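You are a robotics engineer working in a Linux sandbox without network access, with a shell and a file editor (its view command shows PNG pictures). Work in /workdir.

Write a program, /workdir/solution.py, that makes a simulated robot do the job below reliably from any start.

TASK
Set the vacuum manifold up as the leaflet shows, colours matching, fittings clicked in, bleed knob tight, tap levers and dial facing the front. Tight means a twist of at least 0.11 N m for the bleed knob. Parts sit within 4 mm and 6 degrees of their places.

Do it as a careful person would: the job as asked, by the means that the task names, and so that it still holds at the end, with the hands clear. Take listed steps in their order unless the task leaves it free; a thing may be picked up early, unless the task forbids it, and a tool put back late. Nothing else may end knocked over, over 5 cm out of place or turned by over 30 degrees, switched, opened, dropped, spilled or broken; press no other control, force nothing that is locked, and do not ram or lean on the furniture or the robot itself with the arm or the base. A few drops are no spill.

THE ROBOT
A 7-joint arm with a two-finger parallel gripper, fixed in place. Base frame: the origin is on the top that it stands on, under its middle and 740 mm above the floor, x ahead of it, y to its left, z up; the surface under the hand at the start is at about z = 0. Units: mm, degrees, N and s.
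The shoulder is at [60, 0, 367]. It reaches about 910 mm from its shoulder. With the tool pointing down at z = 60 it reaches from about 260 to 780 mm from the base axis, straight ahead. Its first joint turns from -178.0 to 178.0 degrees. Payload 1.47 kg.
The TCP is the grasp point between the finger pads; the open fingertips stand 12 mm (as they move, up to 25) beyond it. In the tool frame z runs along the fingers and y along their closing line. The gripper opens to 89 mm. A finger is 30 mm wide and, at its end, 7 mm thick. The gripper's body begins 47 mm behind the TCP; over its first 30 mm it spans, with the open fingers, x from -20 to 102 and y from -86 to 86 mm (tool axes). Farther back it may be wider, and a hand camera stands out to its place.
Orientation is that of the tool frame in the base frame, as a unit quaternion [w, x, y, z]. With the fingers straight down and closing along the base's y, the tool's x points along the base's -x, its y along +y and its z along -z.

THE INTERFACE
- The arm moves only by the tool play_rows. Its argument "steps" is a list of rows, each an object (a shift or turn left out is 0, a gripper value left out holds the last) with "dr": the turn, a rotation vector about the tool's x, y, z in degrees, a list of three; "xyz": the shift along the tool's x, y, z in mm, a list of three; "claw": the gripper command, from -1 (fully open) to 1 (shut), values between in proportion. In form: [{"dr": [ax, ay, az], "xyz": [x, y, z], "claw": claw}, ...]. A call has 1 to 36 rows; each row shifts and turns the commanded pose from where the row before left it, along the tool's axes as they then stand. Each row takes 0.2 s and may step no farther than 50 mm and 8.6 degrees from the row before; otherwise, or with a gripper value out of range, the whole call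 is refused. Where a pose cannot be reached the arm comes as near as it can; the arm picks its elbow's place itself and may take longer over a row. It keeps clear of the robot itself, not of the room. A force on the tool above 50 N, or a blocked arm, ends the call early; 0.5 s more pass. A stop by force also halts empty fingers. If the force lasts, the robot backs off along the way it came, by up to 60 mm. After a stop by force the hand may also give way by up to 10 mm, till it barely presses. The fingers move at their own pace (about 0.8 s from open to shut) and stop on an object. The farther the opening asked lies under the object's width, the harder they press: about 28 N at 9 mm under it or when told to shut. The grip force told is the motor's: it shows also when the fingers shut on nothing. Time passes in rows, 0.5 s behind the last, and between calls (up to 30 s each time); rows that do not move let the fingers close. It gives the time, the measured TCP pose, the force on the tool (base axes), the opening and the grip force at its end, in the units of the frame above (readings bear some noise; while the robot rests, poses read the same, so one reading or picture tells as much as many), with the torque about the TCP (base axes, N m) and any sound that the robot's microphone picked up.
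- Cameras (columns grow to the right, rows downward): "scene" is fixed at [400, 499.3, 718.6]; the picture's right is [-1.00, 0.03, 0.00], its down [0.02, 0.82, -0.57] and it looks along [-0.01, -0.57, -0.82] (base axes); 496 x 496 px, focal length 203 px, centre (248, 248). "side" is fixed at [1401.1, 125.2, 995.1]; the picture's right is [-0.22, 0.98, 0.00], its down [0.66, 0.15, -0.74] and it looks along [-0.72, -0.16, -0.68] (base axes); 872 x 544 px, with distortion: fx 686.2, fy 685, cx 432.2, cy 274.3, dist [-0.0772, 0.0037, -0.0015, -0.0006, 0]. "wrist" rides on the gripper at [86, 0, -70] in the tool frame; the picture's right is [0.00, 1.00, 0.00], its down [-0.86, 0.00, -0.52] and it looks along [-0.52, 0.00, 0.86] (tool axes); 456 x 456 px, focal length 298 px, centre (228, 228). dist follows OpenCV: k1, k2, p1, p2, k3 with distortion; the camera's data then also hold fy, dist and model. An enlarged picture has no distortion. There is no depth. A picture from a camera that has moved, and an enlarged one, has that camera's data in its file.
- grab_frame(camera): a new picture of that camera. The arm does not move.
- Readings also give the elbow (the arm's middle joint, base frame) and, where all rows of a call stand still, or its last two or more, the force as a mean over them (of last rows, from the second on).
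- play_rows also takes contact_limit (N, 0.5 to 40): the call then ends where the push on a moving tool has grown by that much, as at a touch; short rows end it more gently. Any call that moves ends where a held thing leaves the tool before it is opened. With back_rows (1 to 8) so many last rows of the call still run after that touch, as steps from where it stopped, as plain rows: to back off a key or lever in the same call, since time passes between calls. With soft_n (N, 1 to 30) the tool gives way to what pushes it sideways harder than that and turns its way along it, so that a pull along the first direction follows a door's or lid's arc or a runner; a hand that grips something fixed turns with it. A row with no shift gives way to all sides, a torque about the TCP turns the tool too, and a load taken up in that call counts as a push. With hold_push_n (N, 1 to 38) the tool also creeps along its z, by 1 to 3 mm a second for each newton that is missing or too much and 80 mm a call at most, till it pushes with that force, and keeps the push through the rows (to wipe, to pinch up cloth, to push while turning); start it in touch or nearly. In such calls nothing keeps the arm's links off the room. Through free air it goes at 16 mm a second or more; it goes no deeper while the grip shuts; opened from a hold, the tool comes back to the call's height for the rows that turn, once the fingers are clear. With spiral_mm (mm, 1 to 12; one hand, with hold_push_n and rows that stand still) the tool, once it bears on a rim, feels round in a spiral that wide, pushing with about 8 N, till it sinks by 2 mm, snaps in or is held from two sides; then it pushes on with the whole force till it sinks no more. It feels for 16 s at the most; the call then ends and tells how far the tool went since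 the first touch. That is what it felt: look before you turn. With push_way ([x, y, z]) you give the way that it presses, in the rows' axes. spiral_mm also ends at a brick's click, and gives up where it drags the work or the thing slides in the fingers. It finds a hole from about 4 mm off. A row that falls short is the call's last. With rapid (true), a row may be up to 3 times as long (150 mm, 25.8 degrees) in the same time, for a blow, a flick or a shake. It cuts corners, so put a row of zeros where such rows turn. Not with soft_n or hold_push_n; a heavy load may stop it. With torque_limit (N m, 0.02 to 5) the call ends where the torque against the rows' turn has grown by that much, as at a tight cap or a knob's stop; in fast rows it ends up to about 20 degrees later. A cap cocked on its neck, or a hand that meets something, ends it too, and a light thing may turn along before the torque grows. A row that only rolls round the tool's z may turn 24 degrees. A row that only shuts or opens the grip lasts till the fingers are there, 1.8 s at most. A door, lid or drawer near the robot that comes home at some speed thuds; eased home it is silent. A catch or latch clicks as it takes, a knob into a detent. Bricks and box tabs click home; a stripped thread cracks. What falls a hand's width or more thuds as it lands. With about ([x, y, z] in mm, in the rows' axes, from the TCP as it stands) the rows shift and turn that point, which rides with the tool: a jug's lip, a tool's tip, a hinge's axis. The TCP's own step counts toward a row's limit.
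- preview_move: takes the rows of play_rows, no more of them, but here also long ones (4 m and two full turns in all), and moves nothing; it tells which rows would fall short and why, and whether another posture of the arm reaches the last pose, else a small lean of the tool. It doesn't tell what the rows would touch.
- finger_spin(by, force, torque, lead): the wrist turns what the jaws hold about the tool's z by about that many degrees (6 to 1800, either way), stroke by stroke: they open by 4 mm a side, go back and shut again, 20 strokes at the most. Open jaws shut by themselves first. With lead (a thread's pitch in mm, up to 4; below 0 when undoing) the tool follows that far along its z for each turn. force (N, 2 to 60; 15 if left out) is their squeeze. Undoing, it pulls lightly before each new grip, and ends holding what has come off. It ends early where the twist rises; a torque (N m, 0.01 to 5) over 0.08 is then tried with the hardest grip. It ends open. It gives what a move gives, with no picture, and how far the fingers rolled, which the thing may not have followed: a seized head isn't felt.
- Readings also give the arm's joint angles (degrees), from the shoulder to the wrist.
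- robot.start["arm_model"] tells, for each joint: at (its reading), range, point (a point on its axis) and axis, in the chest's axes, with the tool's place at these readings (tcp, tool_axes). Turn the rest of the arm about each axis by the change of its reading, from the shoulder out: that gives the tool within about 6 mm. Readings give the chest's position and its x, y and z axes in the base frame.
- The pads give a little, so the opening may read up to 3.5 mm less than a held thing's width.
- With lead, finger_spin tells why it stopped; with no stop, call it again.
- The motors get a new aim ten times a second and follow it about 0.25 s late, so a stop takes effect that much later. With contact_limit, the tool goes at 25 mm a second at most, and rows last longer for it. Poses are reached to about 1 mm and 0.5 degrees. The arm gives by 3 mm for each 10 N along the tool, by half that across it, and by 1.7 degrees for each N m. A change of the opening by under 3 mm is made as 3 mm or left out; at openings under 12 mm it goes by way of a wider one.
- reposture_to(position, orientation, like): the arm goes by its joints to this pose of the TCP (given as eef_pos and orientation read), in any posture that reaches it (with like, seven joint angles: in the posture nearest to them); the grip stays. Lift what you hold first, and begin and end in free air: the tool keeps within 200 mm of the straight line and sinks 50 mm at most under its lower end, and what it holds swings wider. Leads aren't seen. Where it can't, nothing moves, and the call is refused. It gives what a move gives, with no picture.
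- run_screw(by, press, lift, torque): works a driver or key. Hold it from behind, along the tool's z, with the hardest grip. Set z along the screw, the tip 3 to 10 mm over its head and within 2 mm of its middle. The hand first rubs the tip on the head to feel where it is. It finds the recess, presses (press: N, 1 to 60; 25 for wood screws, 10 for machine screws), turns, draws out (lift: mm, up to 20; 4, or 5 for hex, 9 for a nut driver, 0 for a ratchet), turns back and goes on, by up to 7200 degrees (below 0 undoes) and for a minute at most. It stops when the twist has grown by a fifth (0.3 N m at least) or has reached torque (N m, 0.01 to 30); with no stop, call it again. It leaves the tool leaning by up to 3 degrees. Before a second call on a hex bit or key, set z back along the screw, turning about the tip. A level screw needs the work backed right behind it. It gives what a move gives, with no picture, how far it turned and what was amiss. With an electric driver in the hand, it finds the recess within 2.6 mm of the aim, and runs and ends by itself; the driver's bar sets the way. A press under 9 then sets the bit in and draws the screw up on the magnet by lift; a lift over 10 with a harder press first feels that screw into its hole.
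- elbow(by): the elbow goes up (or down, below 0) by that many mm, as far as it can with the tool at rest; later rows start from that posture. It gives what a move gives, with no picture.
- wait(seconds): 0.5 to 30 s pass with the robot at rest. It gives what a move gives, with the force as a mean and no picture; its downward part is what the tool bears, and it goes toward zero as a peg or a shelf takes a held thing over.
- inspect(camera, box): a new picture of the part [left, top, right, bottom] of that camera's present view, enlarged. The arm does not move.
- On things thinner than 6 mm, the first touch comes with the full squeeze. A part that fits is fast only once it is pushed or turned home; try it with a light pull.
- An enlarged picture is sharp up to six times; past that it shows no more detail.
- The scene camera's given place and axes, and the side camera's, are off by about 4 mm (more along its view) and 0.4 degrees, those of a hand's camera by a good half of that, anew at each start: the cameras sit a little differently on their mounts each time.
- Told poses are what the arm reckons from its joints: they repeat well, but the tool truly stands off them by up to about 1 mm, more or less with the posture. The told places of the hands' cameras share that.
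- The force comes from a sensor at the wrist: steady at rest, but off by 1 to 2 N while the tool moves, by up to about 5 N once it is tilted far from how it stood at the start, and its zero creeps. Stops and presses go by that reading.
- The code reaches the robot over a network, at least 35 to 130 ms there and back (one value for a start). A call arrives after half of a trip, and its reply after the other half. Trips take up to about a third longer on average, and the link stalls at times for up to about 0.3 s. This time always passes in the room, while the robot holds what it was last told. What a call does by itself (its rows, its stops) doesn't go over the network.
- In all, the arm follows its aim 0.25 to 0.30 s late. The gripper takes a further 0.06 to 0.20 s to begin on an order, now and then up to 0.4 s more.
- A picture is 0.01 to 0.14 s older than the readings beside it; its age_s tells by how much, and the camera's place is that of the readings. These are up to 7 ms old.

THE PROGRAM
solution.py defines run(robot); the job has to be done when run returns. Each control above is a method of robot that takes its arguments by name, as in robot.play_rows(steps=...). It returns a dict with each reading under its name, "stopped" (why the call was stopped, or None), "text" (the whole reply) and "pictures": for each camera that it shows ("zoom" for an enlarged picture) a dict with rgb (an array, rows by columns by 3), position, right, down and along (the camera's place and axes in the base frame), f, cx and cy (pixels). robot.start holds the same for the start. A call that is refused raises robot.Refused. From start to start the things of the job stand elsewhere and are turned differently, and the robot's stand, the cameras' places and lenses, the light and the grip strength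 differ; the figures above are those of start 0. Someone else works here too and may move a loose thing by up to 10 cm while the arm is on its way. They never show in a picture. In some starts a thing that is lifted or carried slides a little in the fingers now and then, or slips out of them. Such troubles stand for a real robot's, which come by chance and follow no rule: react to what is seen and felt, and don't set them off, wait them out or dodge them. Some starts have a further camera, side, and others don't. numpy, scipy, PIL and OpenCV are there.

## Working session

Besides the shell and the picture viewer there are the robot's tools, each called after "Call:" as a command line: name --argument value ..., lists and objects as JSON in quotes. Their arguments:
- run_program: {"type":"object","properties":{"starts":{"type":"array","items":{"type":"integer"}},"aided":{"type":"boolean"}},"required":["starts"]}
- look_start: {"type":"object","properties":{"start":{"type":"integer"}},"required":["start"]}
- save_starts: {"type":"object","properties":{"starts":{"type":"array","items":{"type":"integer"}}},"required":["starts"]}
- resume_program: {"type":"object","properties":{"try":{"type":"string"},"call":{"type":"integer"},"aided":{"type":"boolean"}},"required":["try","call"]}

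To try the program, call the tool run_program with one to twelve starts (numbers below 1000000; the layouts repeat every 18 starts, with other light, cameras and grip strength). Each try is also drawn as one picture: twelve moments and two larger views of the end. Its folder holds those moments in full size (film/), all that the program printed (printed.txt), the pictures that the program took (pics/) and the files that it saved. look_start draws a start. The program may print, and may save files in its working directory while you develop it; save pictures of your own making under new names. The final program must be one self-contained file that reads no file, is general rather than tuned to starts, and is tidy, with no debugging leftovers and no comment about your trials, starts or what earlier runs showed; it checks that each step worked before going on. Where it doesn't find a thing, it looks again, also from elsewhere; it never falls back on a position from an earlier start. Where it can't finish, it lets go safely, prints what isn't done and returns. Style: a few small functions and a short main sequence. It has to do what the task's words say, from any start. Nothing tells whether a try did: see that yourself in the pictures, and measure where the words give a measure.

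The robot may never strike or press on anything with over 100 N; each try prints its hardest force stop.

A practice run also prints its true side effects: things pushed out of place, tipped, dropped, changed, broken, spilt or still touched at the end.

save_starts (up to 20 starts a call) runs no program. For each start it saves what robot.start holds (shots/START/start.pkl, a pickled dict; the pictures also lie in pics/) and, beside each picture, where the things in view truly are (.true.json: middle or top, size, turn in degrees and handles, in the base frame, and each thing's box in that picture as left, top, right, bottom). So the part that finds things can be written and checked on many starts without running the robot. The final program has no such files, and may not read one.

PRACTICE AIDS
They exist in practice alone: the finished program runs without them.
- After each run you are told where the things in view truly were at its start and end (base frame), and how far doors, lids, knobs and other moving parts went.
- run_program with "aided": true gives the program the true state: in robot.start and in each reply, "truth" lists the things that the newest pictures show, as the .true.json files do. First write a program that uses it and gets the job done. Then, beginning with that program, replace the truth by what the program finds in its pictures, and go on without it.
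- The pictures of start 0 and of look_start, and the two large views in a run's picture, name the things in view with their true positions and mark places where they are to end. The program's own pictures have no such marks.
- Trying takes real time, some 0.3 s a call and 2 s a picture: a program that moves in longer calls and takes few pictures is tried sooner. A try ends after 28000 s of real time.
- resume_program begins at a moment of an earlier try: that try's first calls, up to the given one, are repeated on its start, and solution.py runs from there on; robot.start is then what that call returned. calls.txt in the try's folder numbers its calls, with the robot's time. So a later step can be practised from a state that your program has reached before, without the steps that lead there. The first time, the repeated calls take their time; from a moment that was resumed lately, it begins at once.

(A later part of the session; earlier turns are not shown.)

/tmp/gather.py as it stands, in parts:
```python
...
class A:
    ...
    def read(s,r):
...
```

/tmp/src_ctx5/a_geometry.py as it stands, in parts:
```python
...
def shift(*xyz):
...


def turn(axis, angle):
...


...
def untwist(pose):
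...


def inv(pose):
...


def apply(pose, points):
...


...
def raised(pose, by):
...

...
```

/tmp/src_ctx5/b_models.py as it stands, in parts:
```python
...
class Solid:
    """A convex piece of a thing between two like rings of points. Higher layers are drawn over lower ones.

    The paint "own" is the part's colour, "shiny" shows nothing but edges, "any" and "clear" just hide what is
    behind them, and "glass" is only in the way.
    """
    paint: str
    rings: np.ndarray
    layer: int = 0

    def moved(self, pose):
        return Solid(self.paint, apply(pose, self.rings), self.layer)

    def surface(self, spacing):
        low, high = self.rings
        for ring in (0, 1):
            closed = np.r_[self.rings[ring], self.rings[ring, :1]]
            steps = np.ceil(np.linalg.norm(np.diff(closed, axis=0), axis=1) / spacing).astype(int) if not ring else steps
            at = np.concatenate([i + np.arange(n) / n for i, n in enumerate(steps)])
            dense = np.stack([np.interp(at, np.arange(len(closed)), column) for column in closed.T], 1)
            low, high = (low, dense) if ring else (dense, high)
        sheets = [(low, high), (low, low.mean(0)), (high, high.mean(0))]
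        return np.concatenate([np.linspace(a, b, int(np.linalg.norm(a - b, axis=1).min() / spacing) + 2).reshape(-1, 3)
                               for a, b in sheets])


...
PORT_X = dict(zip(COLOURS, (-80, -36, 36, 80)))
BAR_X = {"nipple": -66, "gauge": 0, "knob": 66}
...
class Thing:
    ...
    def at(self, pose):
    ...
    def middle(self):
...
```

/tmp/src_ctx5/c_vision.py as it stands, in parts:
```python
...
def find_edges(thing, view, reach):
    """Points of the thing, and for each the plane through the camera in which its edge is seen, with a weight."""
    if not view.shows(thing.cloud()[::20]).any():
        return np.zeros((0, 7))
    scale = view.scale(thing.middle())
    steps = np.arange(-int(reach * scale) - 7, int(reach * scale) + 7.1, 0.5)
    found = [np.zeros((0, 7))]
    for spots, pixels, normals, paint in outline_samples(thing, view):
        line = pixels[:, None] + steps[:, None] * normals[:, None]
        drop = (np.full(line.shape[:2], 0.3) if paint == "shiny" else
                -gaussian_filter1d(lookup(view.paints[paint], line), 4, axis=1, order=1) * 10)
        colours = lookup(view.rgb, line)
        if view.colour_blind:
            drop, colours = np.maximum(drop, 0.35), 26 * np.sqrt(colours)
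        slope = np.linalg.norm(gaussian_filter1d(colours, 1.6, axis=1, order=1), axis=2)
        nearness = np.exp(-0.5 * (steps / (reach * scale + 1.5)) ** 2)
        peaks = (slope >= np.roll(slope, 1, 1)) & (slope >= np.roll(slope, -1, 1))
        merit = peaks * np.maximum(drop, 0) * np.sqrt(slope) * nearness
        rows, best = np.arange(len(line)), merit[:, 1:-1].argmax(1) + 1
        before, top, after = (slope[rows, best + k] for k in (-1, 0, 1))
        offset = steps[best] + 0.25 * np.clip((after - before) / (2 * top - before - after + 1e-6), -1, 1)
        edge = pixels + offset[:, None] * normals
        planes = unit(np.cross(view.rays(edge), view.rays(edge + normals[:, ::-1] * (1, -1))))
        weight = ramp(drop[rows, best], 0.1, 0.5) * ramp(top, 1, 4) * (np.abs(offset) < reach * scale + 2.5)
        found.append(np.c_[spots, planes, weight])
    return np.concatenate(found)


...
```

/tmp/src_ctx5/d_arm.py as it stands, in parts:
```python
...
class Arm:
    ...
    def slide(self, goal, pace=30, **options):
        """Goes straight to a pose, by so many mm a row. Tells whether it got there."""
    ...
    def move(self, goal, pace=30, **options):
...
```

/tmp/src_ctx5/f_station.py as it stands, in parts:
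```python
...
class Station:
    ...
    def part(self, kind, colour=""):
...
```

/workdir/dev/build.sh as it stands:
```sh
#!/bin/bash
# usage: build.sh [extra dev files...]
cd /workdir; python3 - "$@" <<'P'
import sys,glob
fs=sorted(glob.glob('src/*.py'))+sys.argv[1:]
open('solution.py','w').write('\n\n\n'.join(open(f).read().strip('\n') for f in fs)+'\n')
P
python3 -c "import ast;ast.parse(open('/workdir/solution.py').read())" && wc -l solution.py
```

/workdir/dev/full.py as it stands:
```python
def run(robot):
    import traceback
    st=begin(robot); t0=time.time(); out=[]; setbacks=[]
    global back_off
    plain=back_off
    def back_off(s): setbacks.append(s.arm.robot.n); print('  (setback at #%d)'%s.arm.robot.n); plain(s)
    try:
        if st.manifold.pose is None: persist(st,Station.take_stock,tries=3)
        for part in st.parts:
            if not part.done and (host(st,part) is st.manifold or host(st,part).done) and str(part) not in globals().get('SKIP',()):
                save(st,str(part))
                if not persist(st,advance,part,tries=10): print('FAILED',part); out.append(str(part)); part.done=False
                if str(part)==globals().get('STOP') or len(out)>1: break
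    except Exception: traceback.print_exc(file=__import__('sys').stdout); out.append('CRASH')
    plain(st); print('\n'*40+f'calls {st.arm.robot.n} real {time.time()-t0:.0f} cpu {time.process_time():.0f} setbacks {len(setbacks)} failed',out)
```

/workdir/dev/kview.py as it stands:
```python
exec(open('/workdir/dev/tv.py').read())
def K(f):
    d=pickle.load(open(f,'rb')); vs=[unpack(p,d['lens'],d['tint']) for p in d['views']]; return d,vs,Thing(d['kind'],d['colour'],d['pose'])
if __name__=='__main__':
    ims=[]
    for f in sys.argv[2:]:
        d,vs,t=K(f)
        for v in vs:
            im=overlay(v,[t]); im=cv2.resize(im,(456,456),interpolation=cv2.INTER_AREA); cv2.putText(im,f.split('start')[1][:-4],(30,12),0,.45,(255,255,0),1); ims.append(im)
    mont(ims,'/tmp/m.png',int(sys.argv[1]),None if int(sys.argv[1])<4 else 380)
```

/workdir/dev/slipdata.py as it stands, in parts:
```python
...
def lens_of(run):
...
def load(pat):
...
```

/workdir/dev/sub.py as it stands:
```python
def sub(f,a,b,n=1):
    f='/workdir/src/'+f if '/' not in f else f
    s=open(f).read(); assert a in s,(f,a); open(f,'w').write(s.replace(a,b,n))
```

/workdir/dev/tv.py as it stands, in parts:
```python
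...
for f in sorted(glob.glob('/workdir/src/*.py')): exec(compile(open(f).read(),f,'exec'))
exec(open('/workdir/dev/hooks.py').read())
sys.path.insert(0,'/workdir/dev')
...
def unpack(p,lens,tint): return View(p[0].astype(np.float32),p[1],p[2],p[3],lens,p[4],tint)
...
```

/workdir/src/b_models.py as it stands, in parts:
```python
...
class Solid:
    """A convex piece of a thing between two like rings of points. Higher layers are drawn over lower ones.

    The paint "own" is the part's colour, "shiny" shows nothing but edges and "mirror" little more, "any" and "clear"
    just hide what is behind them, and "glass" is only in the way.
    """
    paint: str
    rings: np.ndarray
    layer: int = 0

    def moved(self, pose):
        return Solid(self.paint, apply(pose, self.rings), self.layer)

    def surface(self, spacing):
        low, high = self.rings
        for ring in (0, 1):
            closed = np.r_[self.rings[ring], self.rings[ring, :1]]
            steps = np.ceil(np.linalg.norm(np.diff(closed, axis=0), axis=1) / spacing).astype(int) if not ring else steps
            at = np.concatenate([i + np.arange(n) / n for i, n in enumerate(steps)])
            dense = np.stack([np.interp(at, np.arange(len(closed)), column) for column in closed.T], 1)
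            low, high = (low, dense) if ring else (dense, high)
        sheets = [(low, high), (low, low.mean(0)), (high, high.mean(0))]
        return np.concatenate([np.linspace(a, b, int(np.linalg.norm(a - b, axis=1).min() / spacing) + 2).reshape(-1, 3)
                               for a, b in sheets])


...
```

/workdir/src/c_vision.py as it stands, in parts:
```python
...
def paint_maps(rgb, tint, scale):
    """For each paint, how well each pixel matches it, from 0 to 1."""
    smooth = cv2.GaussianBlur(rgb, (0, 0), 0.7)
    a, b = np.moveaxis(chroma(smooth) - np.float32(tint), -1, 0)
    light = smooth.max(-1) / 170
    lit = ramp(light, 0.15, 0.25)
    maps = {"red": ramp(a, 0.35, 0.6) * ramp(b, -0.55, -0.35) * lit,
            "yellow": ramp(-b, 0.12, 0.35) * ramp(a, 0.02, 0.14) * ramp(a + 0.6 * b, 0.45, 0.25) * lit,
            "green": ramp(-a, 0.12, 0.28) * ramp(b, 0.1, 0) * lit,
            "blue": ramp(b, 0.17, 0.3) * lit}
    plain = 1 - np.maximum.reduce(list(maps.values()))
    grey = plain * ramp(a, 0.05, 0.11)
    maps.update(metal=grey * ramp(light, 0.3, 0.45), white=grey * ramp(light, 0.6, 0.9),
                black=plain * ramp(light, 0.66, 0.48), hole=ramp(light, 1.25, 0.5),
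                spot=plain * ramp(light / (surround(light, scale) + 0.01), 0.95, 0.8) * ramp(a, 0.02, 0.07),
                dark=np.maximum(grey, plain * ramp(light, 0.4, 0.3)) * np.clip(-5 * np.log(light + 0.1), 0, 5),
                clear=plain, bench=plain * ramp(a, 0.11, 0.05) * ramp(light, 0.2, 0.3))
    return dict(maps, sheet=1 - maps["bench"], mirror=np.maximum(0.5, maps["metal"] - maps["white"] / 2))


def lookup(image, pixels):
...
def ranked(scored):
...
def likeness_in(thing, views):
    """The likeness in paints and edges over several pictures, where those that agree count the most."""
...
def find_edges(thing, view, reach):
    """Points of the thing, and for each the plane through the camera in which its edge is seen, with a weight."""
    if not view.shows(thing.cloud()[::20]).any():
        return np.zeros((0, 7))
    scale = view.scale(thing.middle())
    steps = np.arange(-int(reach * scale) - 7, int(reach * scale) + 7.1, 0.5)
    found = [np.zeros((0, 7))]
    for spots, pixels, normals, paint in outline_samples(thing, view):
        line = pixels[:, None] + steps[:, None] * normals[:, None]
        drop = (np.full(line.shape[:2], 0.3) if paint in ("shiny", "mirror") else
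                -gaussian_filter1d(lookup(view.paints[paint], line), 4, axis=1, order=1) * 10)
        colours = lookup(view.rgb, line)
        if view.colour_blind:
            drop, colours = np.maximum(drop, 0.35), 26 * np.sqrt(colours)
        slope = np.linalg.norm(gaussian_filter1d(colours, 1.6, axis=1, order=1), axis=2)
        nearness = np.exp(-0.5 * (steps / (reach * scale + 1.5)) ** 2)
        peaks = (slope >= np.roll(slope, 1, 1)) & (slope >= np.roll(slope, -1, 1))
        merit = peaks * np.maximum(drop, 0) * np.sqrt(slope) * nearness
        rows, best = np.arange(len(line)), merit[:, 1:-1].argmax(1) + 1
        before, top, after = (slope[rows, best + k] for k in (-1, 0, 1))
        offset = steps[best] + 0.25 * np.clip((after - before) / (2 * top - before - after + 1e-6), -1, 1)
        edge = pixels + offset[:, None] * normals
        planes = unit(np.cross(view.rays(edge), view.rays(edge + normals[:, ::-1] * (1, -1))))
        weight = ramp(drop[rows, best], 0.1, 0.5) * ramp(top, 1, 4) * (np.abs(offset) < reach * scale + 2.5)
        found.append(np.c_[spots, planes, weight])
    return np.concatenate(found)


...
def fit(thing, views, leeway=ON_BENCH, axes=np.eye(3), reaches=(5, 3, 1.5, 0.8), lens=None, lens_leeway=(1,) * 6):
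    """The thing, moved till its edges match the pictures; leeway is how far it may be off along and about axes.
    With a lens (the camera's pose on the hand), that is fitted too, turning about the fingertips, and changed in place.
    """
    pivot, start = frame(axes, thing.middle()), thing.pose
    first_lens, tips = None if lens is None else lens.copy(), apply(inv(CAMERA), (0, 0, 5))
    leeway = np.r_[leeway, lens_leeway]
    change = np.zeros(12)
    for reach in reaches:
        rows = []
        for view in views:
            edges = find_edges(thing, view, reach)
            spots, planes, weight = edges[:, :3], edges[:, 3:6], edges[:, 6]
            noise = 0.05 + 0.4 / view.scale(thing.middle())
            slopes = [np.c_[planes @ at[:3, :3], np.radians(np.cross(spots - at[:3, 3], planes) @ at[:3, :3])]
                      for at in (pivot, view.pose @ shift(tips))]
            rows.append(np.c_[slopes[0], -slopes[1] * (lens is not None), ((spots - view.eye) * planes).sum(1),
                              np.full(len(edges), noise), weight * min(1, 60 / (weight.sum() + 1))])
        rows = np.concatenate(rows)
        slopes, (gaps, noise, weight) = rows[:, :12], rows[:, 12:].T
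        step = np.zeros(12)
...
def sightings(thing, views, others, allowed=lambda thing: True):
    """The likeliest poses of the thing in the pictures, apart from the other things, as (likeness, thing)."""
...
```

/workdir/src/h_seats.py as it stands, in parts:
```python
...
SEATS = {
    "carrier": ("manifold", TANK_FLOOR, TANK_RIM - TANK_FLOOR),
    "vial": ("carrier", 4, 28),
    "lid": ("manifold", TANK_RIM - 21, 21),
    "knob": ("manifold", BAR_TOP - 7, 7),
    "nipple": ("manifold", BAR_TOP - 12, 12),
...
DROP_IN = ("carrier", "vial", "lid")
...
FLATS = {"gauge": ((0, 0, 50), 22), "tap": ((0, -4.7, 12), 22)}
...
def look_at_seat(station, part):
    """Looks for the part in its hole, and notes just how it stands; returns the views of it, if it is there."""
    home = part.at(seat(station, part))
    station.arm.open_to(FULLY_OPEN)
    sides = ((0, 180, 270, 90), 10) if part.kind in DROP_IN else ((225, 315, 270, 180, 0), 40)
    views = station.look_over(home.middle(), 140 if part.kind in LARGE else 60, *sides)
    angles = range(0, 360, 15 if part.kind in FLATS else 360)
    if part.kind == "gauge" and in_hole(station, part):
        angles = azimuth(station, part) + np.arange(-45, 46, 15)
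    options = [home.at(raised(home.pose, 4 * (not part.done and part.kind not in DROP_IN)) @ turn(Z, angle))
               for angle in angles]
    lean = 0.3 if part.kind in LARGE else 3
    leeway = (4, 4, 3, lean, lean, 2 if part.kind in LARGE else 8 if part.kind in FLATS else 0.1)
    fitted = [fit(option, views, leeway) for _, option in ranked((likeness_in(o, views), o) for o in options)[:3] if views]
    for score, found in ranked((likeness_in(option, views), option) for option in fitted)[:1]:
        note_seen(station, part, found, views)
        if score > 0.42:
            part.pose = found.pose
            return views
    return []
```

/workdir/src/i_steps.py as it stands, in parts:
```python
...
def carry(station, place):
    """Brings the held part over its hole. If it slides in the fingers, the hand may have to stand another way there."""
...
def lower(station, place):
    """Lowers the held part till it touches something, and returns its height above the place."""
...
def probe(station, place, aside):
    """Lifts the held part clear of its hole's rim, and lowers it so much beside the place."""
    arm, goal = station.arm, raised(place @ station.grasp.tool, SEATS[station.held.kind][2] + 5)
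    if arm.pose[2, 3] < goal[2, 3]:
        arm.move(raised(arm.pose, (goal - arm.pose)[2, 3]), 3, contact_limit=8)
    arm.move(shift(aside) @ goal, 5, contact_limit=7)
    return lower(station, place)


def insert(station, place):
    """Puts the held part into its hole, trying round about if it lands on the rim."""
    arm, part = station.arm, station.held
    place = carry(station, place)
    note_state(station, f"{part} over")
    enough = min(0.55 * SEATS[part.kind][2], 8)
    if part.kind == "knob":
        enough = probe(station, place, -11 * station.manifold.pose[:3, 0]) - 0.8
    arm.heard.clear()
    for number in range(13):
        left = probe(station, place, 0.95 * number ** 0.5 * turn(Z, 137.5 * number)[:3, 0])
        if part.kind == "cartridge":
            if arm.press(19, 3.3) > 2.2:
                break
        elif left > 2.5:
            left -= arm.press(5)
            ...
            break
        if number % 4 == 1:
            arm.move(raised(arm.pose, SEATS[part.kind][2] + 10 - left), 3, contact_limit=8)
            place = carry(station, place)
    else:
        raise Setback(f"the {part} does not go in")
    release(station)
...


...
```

```bash
cd /workdir; python3 - <<'P'
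import sys; sys.path.insert(0,'/workdir/dev')
from sub import sub
sub('src/i_steps.py','''    """Lifts the held part clear of its hole's rim, and lowers it so much beside the place."""
    arm, goal = station.arm, raised(place @ station.grasp.tool, SEATS[station.held.kind][2] + 5)
    if arm.pose[2, 3] < goal[2, 3]:
        arm.move(raised(arm.pose, (goal - arm.pose)[2, 3]), 3, contact_limit=8)
    arm.move(shift(aside) @ goal, 5, contact_limit=7)
    return lower(station, place)
''','''    """Lowers the held part so much beside the place, and returns its height; one that holds on in its hole counts as 0."""
    arm, goal = station.arm, raised(place @ station.grasp.tool, SEATS[station.held.kind][2] + 5)
    if arm.pose[2, 3] < goal[2, 3] and not arm.slide(raised(arm.pose, (goal - arm.pose)[2, 3]), 3, contact_limit=7):
        lower(station, place)
        return 0
    arm.move(shift(aside) @ goal, 5, contact_limit=7)
    return lower(station, place)
''')
sub('src/i_steps.py','''        if number % 4 == 1:
            arm.move(raised(arm.pose, SEATS[part.kind][2] + 10 - left), 3, contact_limit=8)
            place = carry(station, place)
''','''        if number % 4 == 1 and arm.slide(raised(arm.pose, SEATS[part.kind][2] + 10 - left), 3, contact_limit=7):
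            place = carry(station, place)
''')
P
cat dev/tv.py; cat > /tmp/g2.py <<'P'
__name__='x'; exec(open('/workdir/dev/kview.py').read())
for f in sorted(glob.glob('runs/035_start10/k*seen_gauge*'))[:2]:
    d,vs,t=K(f); M=d['poses'][1]; home=t.at(M@shift(0,-65,23))
    for base in (0,45,180,225):
        options=[home.at(raised(home.pose,2)@turn(Z,a)) for a in base+np.arange(-45,46,15)]
        fitted=[fit(o,vs,(4,4,3,3,3,8)) for _,o in ranked((likeness_in(o,vs),o) for o in options)[:3]]
        s,o=ranked((likeness_in(o,vs),o) for o in fitted)[0]; print(f[-24:],base,round(s,2),untwist(inv(home.pose)@o.pose).round(1))
for f in sorted(glob.glob('runs/03*/k*stock*')+glob.glob('runs/029*/k*stock*')):
    d,vs,t=K(f); M=d['poses'][1]
    r=sightings(Thing('gauge'),vs,[t]); print(f[5:17],[(round(s,2),apply(inv(M),o.middle()).round()[:2].tolist()) for s,o in r[:4]])
P
OMP_NUM_THREADS=1 timeout 500 python3 -u /tmp/g2.py
```

```text
import sys,pickle,glob,json,time
for f in sorted(glob.glob('/workdir/src/*.py')): exec(compile(open(f).read(),f,'exec'))
exec(open('/workdir/dev/hooks.py').read())
sys.path.insert(0,'/workdir/dev')
from mont import mont
TRUTH=json.load(open('/workdir/dev/truth.json'))
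def mk(tiles,tint,lens=CAMERA,opening=88.8):
    p=tiles[0]; tool=frame(np.stack([p['right'],p['down'],p['along']],1),p['position'])@inv(CAMERA)
    t=[levelled(q['rgb'],tint) for q in tiles]
    rgb=t[0] if len(t)==1 else np.concatenate([np.concatenate(t[:2],1),np.concatenate(t[2:],1)])
    return View(rgb,p['f'],(p['cx'],p['cy']),tool,lens,opening,tint)
def unpack(p,lens,tint): return View(p[0].astype(np.float32),p[1],p[2],p[3],lens,p[4],tint)
NAMES={'carrier':'vial carrier','lid':'manifold lid','nipple':'brass hose nipple','gauge':'small dial gauge'}
def truth_err(s,t):
    n=NAMES.get(t.kind,str(t)); T=TRUTH[str(int(s)%18)]
    if n not in T: return None
    return t.middle()-T[n]['centre']
class FakeRobot:
    def __init__(s,n): s.start=pickle.load(open(f'/workdir/shots/{int(n)%18}/start.pkl','rb'))
def pic(run,name,lens=CAMERA,tint=np.array([-.11,-.08]),opening=88):
    from PIL import Image
    d=json.load(open(f'/workdir/runs/{run}/pics/{name}.json')); d['rgb']=np.array(Image.open(f'/workdir/runs/{run}/pics/{name}.png').convert('RGB'))
    return mk([d],tint,lens,opening)
def state(run,pat):
    d=pickle.load(open(sorted(glob.glob(f'/workdir/runs/{run}/state_*{pat}*.pkl'))[0],'rb')); s=Station(FakeRobot(run.split('start')[1])); s.lens,s.tint=d['lens'],d['tint']
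    for t,a,b in zip(s.things,d['poses'],d['done']): t.pose,t.done=a,b
    if d['held'] is not None: s.held,s.grasp=s.things[d['held']],Grasp(**d['grasp'])
    s.n=d['n']; return s
def rectify(view,T,xr,yr,k=8,grid=5):
    "picture on the x-y plane of frame T"
    xs=np.arange(xr[0],xr[1],1/k);ys=np.arange(yr[1],yr[0],-1/k)
    P=apply(T,np.stack(np.meshgrid(xs,ys,0),-1)[:,:,0]); uv=np.float32(view.project(P))
    im=cv2.remap(np.uint8(np.clip(view.rgb,0,255)),uv[...,0],uv[...,1],cv2.INTER_CUBIC); ov=im.copy()
    for x in range(int(np.ceil(xr[0]/grid))*grid,int(xr[1])+1,grid): u=int(round((x-xr[0])*k)); cv2.line(ov,(u,0),(u,im.shape[0]),(255,0,255),1)
    for y in range(int(np.ceil(yr[0]/grid))*grid,int(yr[1])+1,grid): v=int(round((yr[1]-y)*k)); cv2.line(ov,(0,v),(im.shape[1],v),(255,0,255),1)
    im=cv2.addWeighted(im,.65,ov,.35,0)
    for x in range(int(np.ceil(xr[0]/grid/2))*grid*2,int(xr[1])+1,2*grid): cv2.putText(im,str(x),(int((x-xr[0])*k)+2,im.shape[0]-4),0,.4,(255,0,255),1)
    for y in range(int(np.ceil(yr[0]/grid/2))*grid*2,int(yr[1])+1,2*grid): cv2.putText(im,str(y),(2,int((yr[1]-y)*k)-2),0,.4,(255,0,255),1)
    return im
def fullstate(run,pat,k=0):
    f=sorted(glob.glob(f'/workdir/runs/{run}/state_*{pat}*.pkl'))[k]; d=pickle.load(open(f,'rb')); s=state(run,f.split('state_')[1][:-4]); s.clutter=Clutter(s.manifold.pose)
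    for k,v in (d.get('clutter') or {}).items(): t=s.clutter.taken[k]; t[:]=np.unpackbits(v)[:t.size].reshape(t.shape)
    return s
def clutmap(s,k=1):
    im=np.zeros((330,500,3),np.uint8)
    for i,l in enumerate(s.clutter.taken): im[...,i]=255*s.clutter.taken[l]
    for t in s.known():
        q=np.round((apply(inv(s.manifold.pose),t.cloud())[:,:2]+(440,380))/2).astype(int); q=q[(q>=0).all(1)&(q<(500,330)).all(1)]; im[q[:,1],q[:,0]]=np.maximum(im[q[:,1],q[:,0]],70)
    return cv2.resize(im[::-1],None,fx=k,fy=k,interpolation=cv2.INTER_NEAREST)
t10/k0783_seen_gauge.pkl 0 0.44 [ 1.5  3.   2.2  4.2 -2.1 37.2]
t10/k0783_seen_gauge.pkl 45 0.49 [ 2.2  2.   1.9  1.9 -1.7 49.9]
t10/k0783_seen_gauge.pkl 180 0.57 [   1.6    1.7    2.7    2.5    2.5 -132.6]
t10/k0783_seen_gauge.pkl 225 0.57 [   1.6    1.7    2.7    2.5    2.5 -132.6]
t10/k0812_seen_gauge.pkl 0 0.32 [  1.9   1.5   1.7   4.5   0.5 -51.1]
t10/k0812_seen_gauge.pkl 45 0.32 [-1.6  1.8 -0.9  2.8  1.9 62.1]
t10/k0812_seen_gauge.pkl 180 0.51 [   2.5    1.8    0.7    4.2    1.7 -178.7]
t10/k0812_seen_gauge.pkl 225 0.51 [   2.5    1.8    0.7    4.2    1.7 -178.7]
029_start10/ [(np.float64(0.56), [250.0, -188.0]), (np.float64(0.45), [247.0, -185.0]), (np.float64(0.39), [254.0, -7.0]), (np.float64(0.37), [254.0, -41.0])]
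029_start15/ [(np.float64(0.68), [91.0, -247.0]), (np.float64(0.44), [243.0, -30.0]), (np.float64(0.44), [258.0, -67.0]), (np.float64(0.43), [243.0, 15.0])]
029_start17/ [(np.float64(0.67), [27.0, -186.0]), (np.float64(0.49), [239.0, -37.0]), (np.float64(0.46), [238.0, -45.0]), (np.float64(0.45), [238.0, -37.0])]
029_start9/k [(np.float64(0.58), [165.0, 375.0]), (np.float64(0.56), [169.0, 380.0]), (np.float64(0.54), [107.0, -257.0]), (np.float64(0.53), [109.0, -255.0])]
036_start0/k [(np.float64(0.68), [153.0, -286.0]), (np.float64(0.43), [34.0, 446.0]), (np.float64(0.42), [62.0, 445.0]), (np.float64(0.38), [240.0, -29.0])]
```

```bash
cd /workdir; cat > /tmp/g3.py <<'P'
__name__='x'; exec(open('/workdir/dev/kview.py').read())
src=open('src/c_vision.py').read()
for floor,drop in ((0,'False'),(0.35,'False'),(0.35,'True')):
    s=src.replace('mirror=np.maximum(0.5, maps["metal"] - maps["white"] / 2)','mirror=np.maximum(%s, maps["metal"])'%floor).replace('if paint in ("shiny", "mirror") else','if paint == "shiny" else')
    if drop=='True': s=s.replace('        colours = lookup(view.rgb, line)\n','        drop = np.maximum(drop, 0.25 * (paint == "mirror"))\n        colours = lookup(view.rgb, line)\n')
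    exec(s); print(floor,drop)
    for f in sorted(glob.glob('runs/035_start10/k*seen_gauge*'))[:2]:
        d,vs,t=K(f); M=d['poses'][1]; home=t.at(M@shift(0,-65,23))
        for base in (20,200):
            options=[home.at(raised(home.pose,2)@turn(Z,a)) for a in base+np.arange(-45,46,15)]
            fitted=[fit(o,vs,(4,4,3,3,3,8)) for _,o in ranked((likeness_in(o,vs),o) for o in options)[:3]]
            s,o=ranked((likeness_in(o,vs),o) for o in fitted)[0]; print(f[-24:],base,round(s,2),untwist(inv(home.pose)@o.pose).round(1))
    for f in sorted(glob.glob('runs/03*/k*stock*')+glob.glob('runs/029*/k*stock*')):
        d,vs,t=K(f); M=d['poses'][1]
        r=sightings(Thing('gauge'),vs,[t]); print(f[5:17],[(float(round(s,2)),apply(inv(M),o.middle()).round()[:2].tolist()) for s,o in r[:4]])
P
OMP_NUM_THREADS=1 timeout 550 python3 -u /tmp/g3.py
```

```text
0 False
t10/k0783_seen_gauge.pkl 20 0.47 [ 2.1  2.1  1.3  1.1 -1.8 48.6]
t10/k0783_seen_gauge.pkl 200 0.36 [  -1.3    3.     2.1   -1.5    5.5 -134. ]
t10/k0812_seen_gauge.pkl 20 0.27 [-1.5  2.6 -0.2  4.2  1.4 61.9]
t10/k0812_seen_gauge.pkl 200 0.29 [  -1.1    3.2    1.2    1.4    8.4 -112.2]
029_start10/ [(0.68, [249.0, -189.0]), (0.67, [249.0, -188.0]), (0.39, [246.0, -194.0]), (0.37, [253.0, -32.0])]
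029_start15/ [(0.84, [91.0, -246.0]), (0.4, [244.0, 6.0]), (0.4, [243.0, -30.0]), (0.38, [247.0, -25.0])]
029_start17/ [(0.82, [27.0, -186.0]), (0.42, [238.0, -37.0]), (0.41, [238.0, -45.0]), (0.41, [239.0, -37.0])]
029_start9/k [(0.62, [107.0, -257.0]), (0.57, [108.0, -255.0]), (0.57, [105.0, -258.0]), (0.53, [169.0, 380.0])]
036_start0/k [(0.82, [153.0, -286.0]), (0.39, [239.0, -26.0]), (0.39, [240.0, 3.0]), (0.39, [41.0, 464.0])]
0.35 False
t10/k0783_seen_gauge.pkl 20 0.46 [ 2.   2.2  1.3  1.4 -1.7 48.7]
t10/k0783_seen_gauge.pkl 200 0.45 [  -1.5    3.2    2.3   -1.9    5.7 -134.6]
t10/k0812_seen_gauge.pkl 20 0.28 [ 2.8  2.4 -0.   2.  -4.1 61. ]
t10/k0812_seen_gauge.pkl 200 0.36 [   2.5    1.8    0.9    4.6    3.6 -170.5]
029_start10/ [(0.68, [249.0, -189.0]), (0.65, [248.0, -188.0]), (0.4, [246.0, -195.0]), (0.38, [251.0, -35.0])]
029_start15/ [(0.84, [91.0, -246.0]), (0.4, [242.0, -30.0]), (0.4, [244.0, 6.0]), (0.36, [248.0, 4.0])]
029_start17/ [(0.81, [27.0, -186.0]), (0.42, [238.0, -37.0]), (0.41, [238.0, -44.0]), (0.41, [239.0, -37.0])]
029_start9/k [(0.62, [107.0, -257.0]), (0.6, [108.0, -256.0]), (0.57, [105.0, -258.0]), (0.57, [107.0, -256.0])]
036_start0/k [(0.82, [153.0, -286.0]), (0.4, [41.0, 465.0]), (0.38, [238.0, -32.0]), (0.38, [240.0, 1.0])]
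0.35 True
t10/k0783_seen_gauge.pkl 20 0.48 [ 2.9  2.7  1.7  1.8 -3.4 49.9]
t10/k0783_seen_gauge.pkl 200 0.54 [   1.6    2.3    2.6    2.9    3.5 -132.7]
t10/k0812_seen_gauge.pkl 20 0.3 [-1.3  2.4 -0.2  3.9  1.2 61.7]
t10/k0812_seen_gauge.pkl 200 0.44 [   2.5    1.5    0.7    4.3    1.  -179. ]
029_start10/ [(0.69, [249.0, -189.0]), (0.68, [249.0, -188.0]), (0.51, [-68.0, 269.0]), (0.42, [246.0, -195.0])]
029_start15/ [(0.84, [91.0, -246.0]), (0.44, [242.0, -30.0]), (0.43, [89.0, 250.0]), (0.42, [10.0, 275.0])]
029_start17/ [(0.82, [27.0, -186.0]), (0.47, [238.0, -37.0]), (0.47, [239.0, -37.0]), (0.45, [238.0, -44.0])]
029_start9/k [(0.65, [165.0, 376.0]), (0.62, [107.0, -257.0]), (0.6, [108.0, -256.0]), (0.58, [107.0, -256.0])]
036_start0/k [(0.83, [153.0, -286.0]), (0.44, [41.0, 465.0]), (0.43, [238.0, -32.0]), (0.42, [239.0, -25.0])]
```

```bash
cd /workdir; python3 - <<'P'
import sys; sys.path.insert(0,'/workdir/dev')
from sub import sub
sub('src/c_vision.py','mirror=np.maximum(0.5, maps["metal"] - maps["white"] / 2)','mirror=np.maximum(maps["metal"], 0.35)')
sub('src/c_vision.py','if paint in ("shiny", "mirror") else','if paint == "shiny" else')
sub('src/b_models.py','''    The paint "own" is the part's colour, "shiny" shows nothing but edges and "mirror" little more, "any" and "clear"
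    just hide what is behind them, and "glass" is only in the way.''','''    The paint "own" is the part's colour, "shiny" shows nothing but edges, "any" and "clear" just hide what is
    behind them, and "glass" is only in the way.''')
P
cat > /tmp/g4.py <<'P'
__name__='x'; exec(open('/workdir/dev/kview.py').read()); exec(open('/workdir/dev/slipdata.py').read())
lens=lens_of('029_start10')
for f in sorted(glob.glob('runs/035_start10/k*seen_*')):
    d=pickle.load(open(f,'rb')); print(f[17:].ljust(34),end='')
    t=Thing(d['kind'],d['colour'],d['pose']); P=d['poses']
    for blind in (False,True):
        vs=[unpack(p,lens,d['tint']) for p in d['views']]
        for v in vs: v.colour_blind=blind
        H=P[1]@shift(BAR_X[t.kind],-65,SEATS[t.kind][1]) if t.kind in BAR_X else P[8]@shift(PORT_X[t.colour],0,35+27*(t.kind=='cartridge'))
        home=t.at(H)
        options=[home.at(raised(home.pose,2)@turn(Z,a)) for a in ((200+np.arange(-45,46,15)) if t.kind=='gauge' else range(0,360,15) if t.kind=='tap' else [0])]
        fitted=[fit(o,vs,(4,4,3,3,3,8 if t.kind in FLATS else .1)) for _,o in ranked((likeness_in(o,vs),o) for o in options)[:3]]
        s,o=ranked((likeness_in(o,vs),o) for o in fitted)[0]; print('%.2f'%s,str(untwist(inv(home.pose)@o.pose).round(1)).ljust(45),end='')
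    print()
P
OMP_NUM_THREADS=1 timeout 550 python3 -u /tmp/g4.py
```

```text
k0574_seen_knob.pkl               0.66 [-0.8 -1.4  1.4 -0.6  2.9  0. ]              0.82 [-0.2 -0.6  1.3  1.3  1.6  0. ]              
k0684_seen_nipple.pkl             0.79 [ 0.8  0.4 -0.4  0.4 -0.7 -0. ]              0.80 [ 0.8  0.4 -0.5  0.5 -0.6 -0. ]              
k0783_seen_gauge.pkl              0.51 [   0.1    2.3    1.4    1.9    3.4 -134.8]  0.67 [   1.6    2.6    1.7    4.6    3.1 -134.4]  
k0812_seen_gauge.pkl              0.36 [   2.7    0.1    0.8    5.6    1.  -178.7]  0.55 [ -0.1  -0.8   0.7   0.7   2.1 178.3]        
k0837_seen_gauge.pkl              0.37 [   2.3    0.7    0.5    4.6    2.7 -179. ]  0.56 [  1.6  -1.    0.5  -3.1   1.9 178.2]        
k0929_seen_gauge.pkl              0.36 [  -2.3    3.1    0.1   -1.7    8.1 -116.7]  0.57 [  1.5  -0.7   0.6  -0.5   2.  178.3]        
k1021_seen_gauge.pkl              0.35 [  -0.6    3.3    0.2    0.3    7.3 -116.4]  0.55 [  1.8  -0.3   0.6   2.9   1.5 178.3]        
k1113_seen_gauge.pkl              0.28 [   3.4   -0.1    4.7    0.5    4.4 -173.9]  0.47 [  1.8   0.8   2.2   1.2  -2.3 169.8]        
k1197_seen_gauge.pkl              0.29 [   2.8    0.1    4.5   -1.1    4.9 -173.6]  0.53 [  3.6   0.3   0.8   6.2   0.6 178.8]        
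k1320_seen_red_tap.pkl            0.68 [-1.6 -1.3  2.5 -0.7  4.  -2.1]              0.74 [-1.5 -1.   2.5  0.1  4.6 -2.8]              
k1382_seen_yellow_tap.pkl         0.74 [-0.1 -0.6  2.2 -0.6  2.6  1. ]              0.78 [-0.3 -0.4  2.2 -0.1  3.2  0.8]              
k1439_seen_green_tap.pkl          0.78 [-0.2 -0.2  1.3 -0.3  2.1  1.4]              0.82 [-0.1 -0.1  1.4 -0.   2.2  1.1]              
k1497_seen_blue_tap.pkl           0.72 [ 0.3  0.7  1.2  0.2  1.3 -0.7]              0.78 [ 0.3  0.8  1.2  0.3  1.4 -0.6]              
k1605_seen_red_cartridge.pkl      0.15 [ 2.2 -8.5  3.7 -6.3 -0.7  0. ]              0.22 [ 1.3  0.4  4.9  1.7 -1.1 -0. ]              
k1628_seen_red_cartridge.pkl      0.15 [ 2.6 -7.   4.1 -5.6 -1.4  0. ]              0.21 [ 0.5 -1.4  4.4  0.1 -0.  -0. ]              
k1730_seen_red_cartridge.pkl      0.77 [ 2.2 -0.6  0.9  0.4 -2.2 -0. ]              0.86 [ 2.3 -0.6  0.9  0.2 -2.2 -0. ]              
k1838_seen_yellow_cartridge.pkl   0.65 [-0.   0.2  3.2  2.6 -4.3 -0. ]              0.68 [-0.2 -0.   4.   2.6 -3.1 -0. ]              
k1894_seen_green_cartridge.pkl    0.78 [ 2.1 -0.2  1.1 -0.2 -1.1  0. ]              0.87 [ 2.1 -0.1  1.1 -0.2 -1.1  0. ]              
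k2082_seen_blue_cartridge.pkl     0.79 [ 0.7  0.2  0.5  0.3 -4.9  0. ]              0.90 [ 0.5  0.3  0.5  0.5 -4.8 -0. ]              
```

```bash
cd /workdir; python3 - <<'P'
import sys; sys.path.insert(0,'/workdir/dev')
from sub import sub
sub('src/h_seats.py','''    angles = range(0, 360, 15 if''','''    for view in views:
        view.colour_blind = part.kind not in DROP_IN
    angles = range(0, 360, 15 if''')
sub('dev/full.py','''                if str(part)==globals().get('STOP') or len(out)>1: break''','''                if str(part)==globals().get('STOP') or len(out)>1: break
                if time.time()-t0>2700: out.append('TIME after '+str(part)); break''')
sub('dev/full.py','tries=10','tries=9')
P
dev/build.sh dev/hooks.py dev/full.py; df -h /workdir | tail -1; du -sh runs
```

```text
1784 solution.py
/dev/vda        252G  3.3G   78G   5% /
1.5G	runs
```

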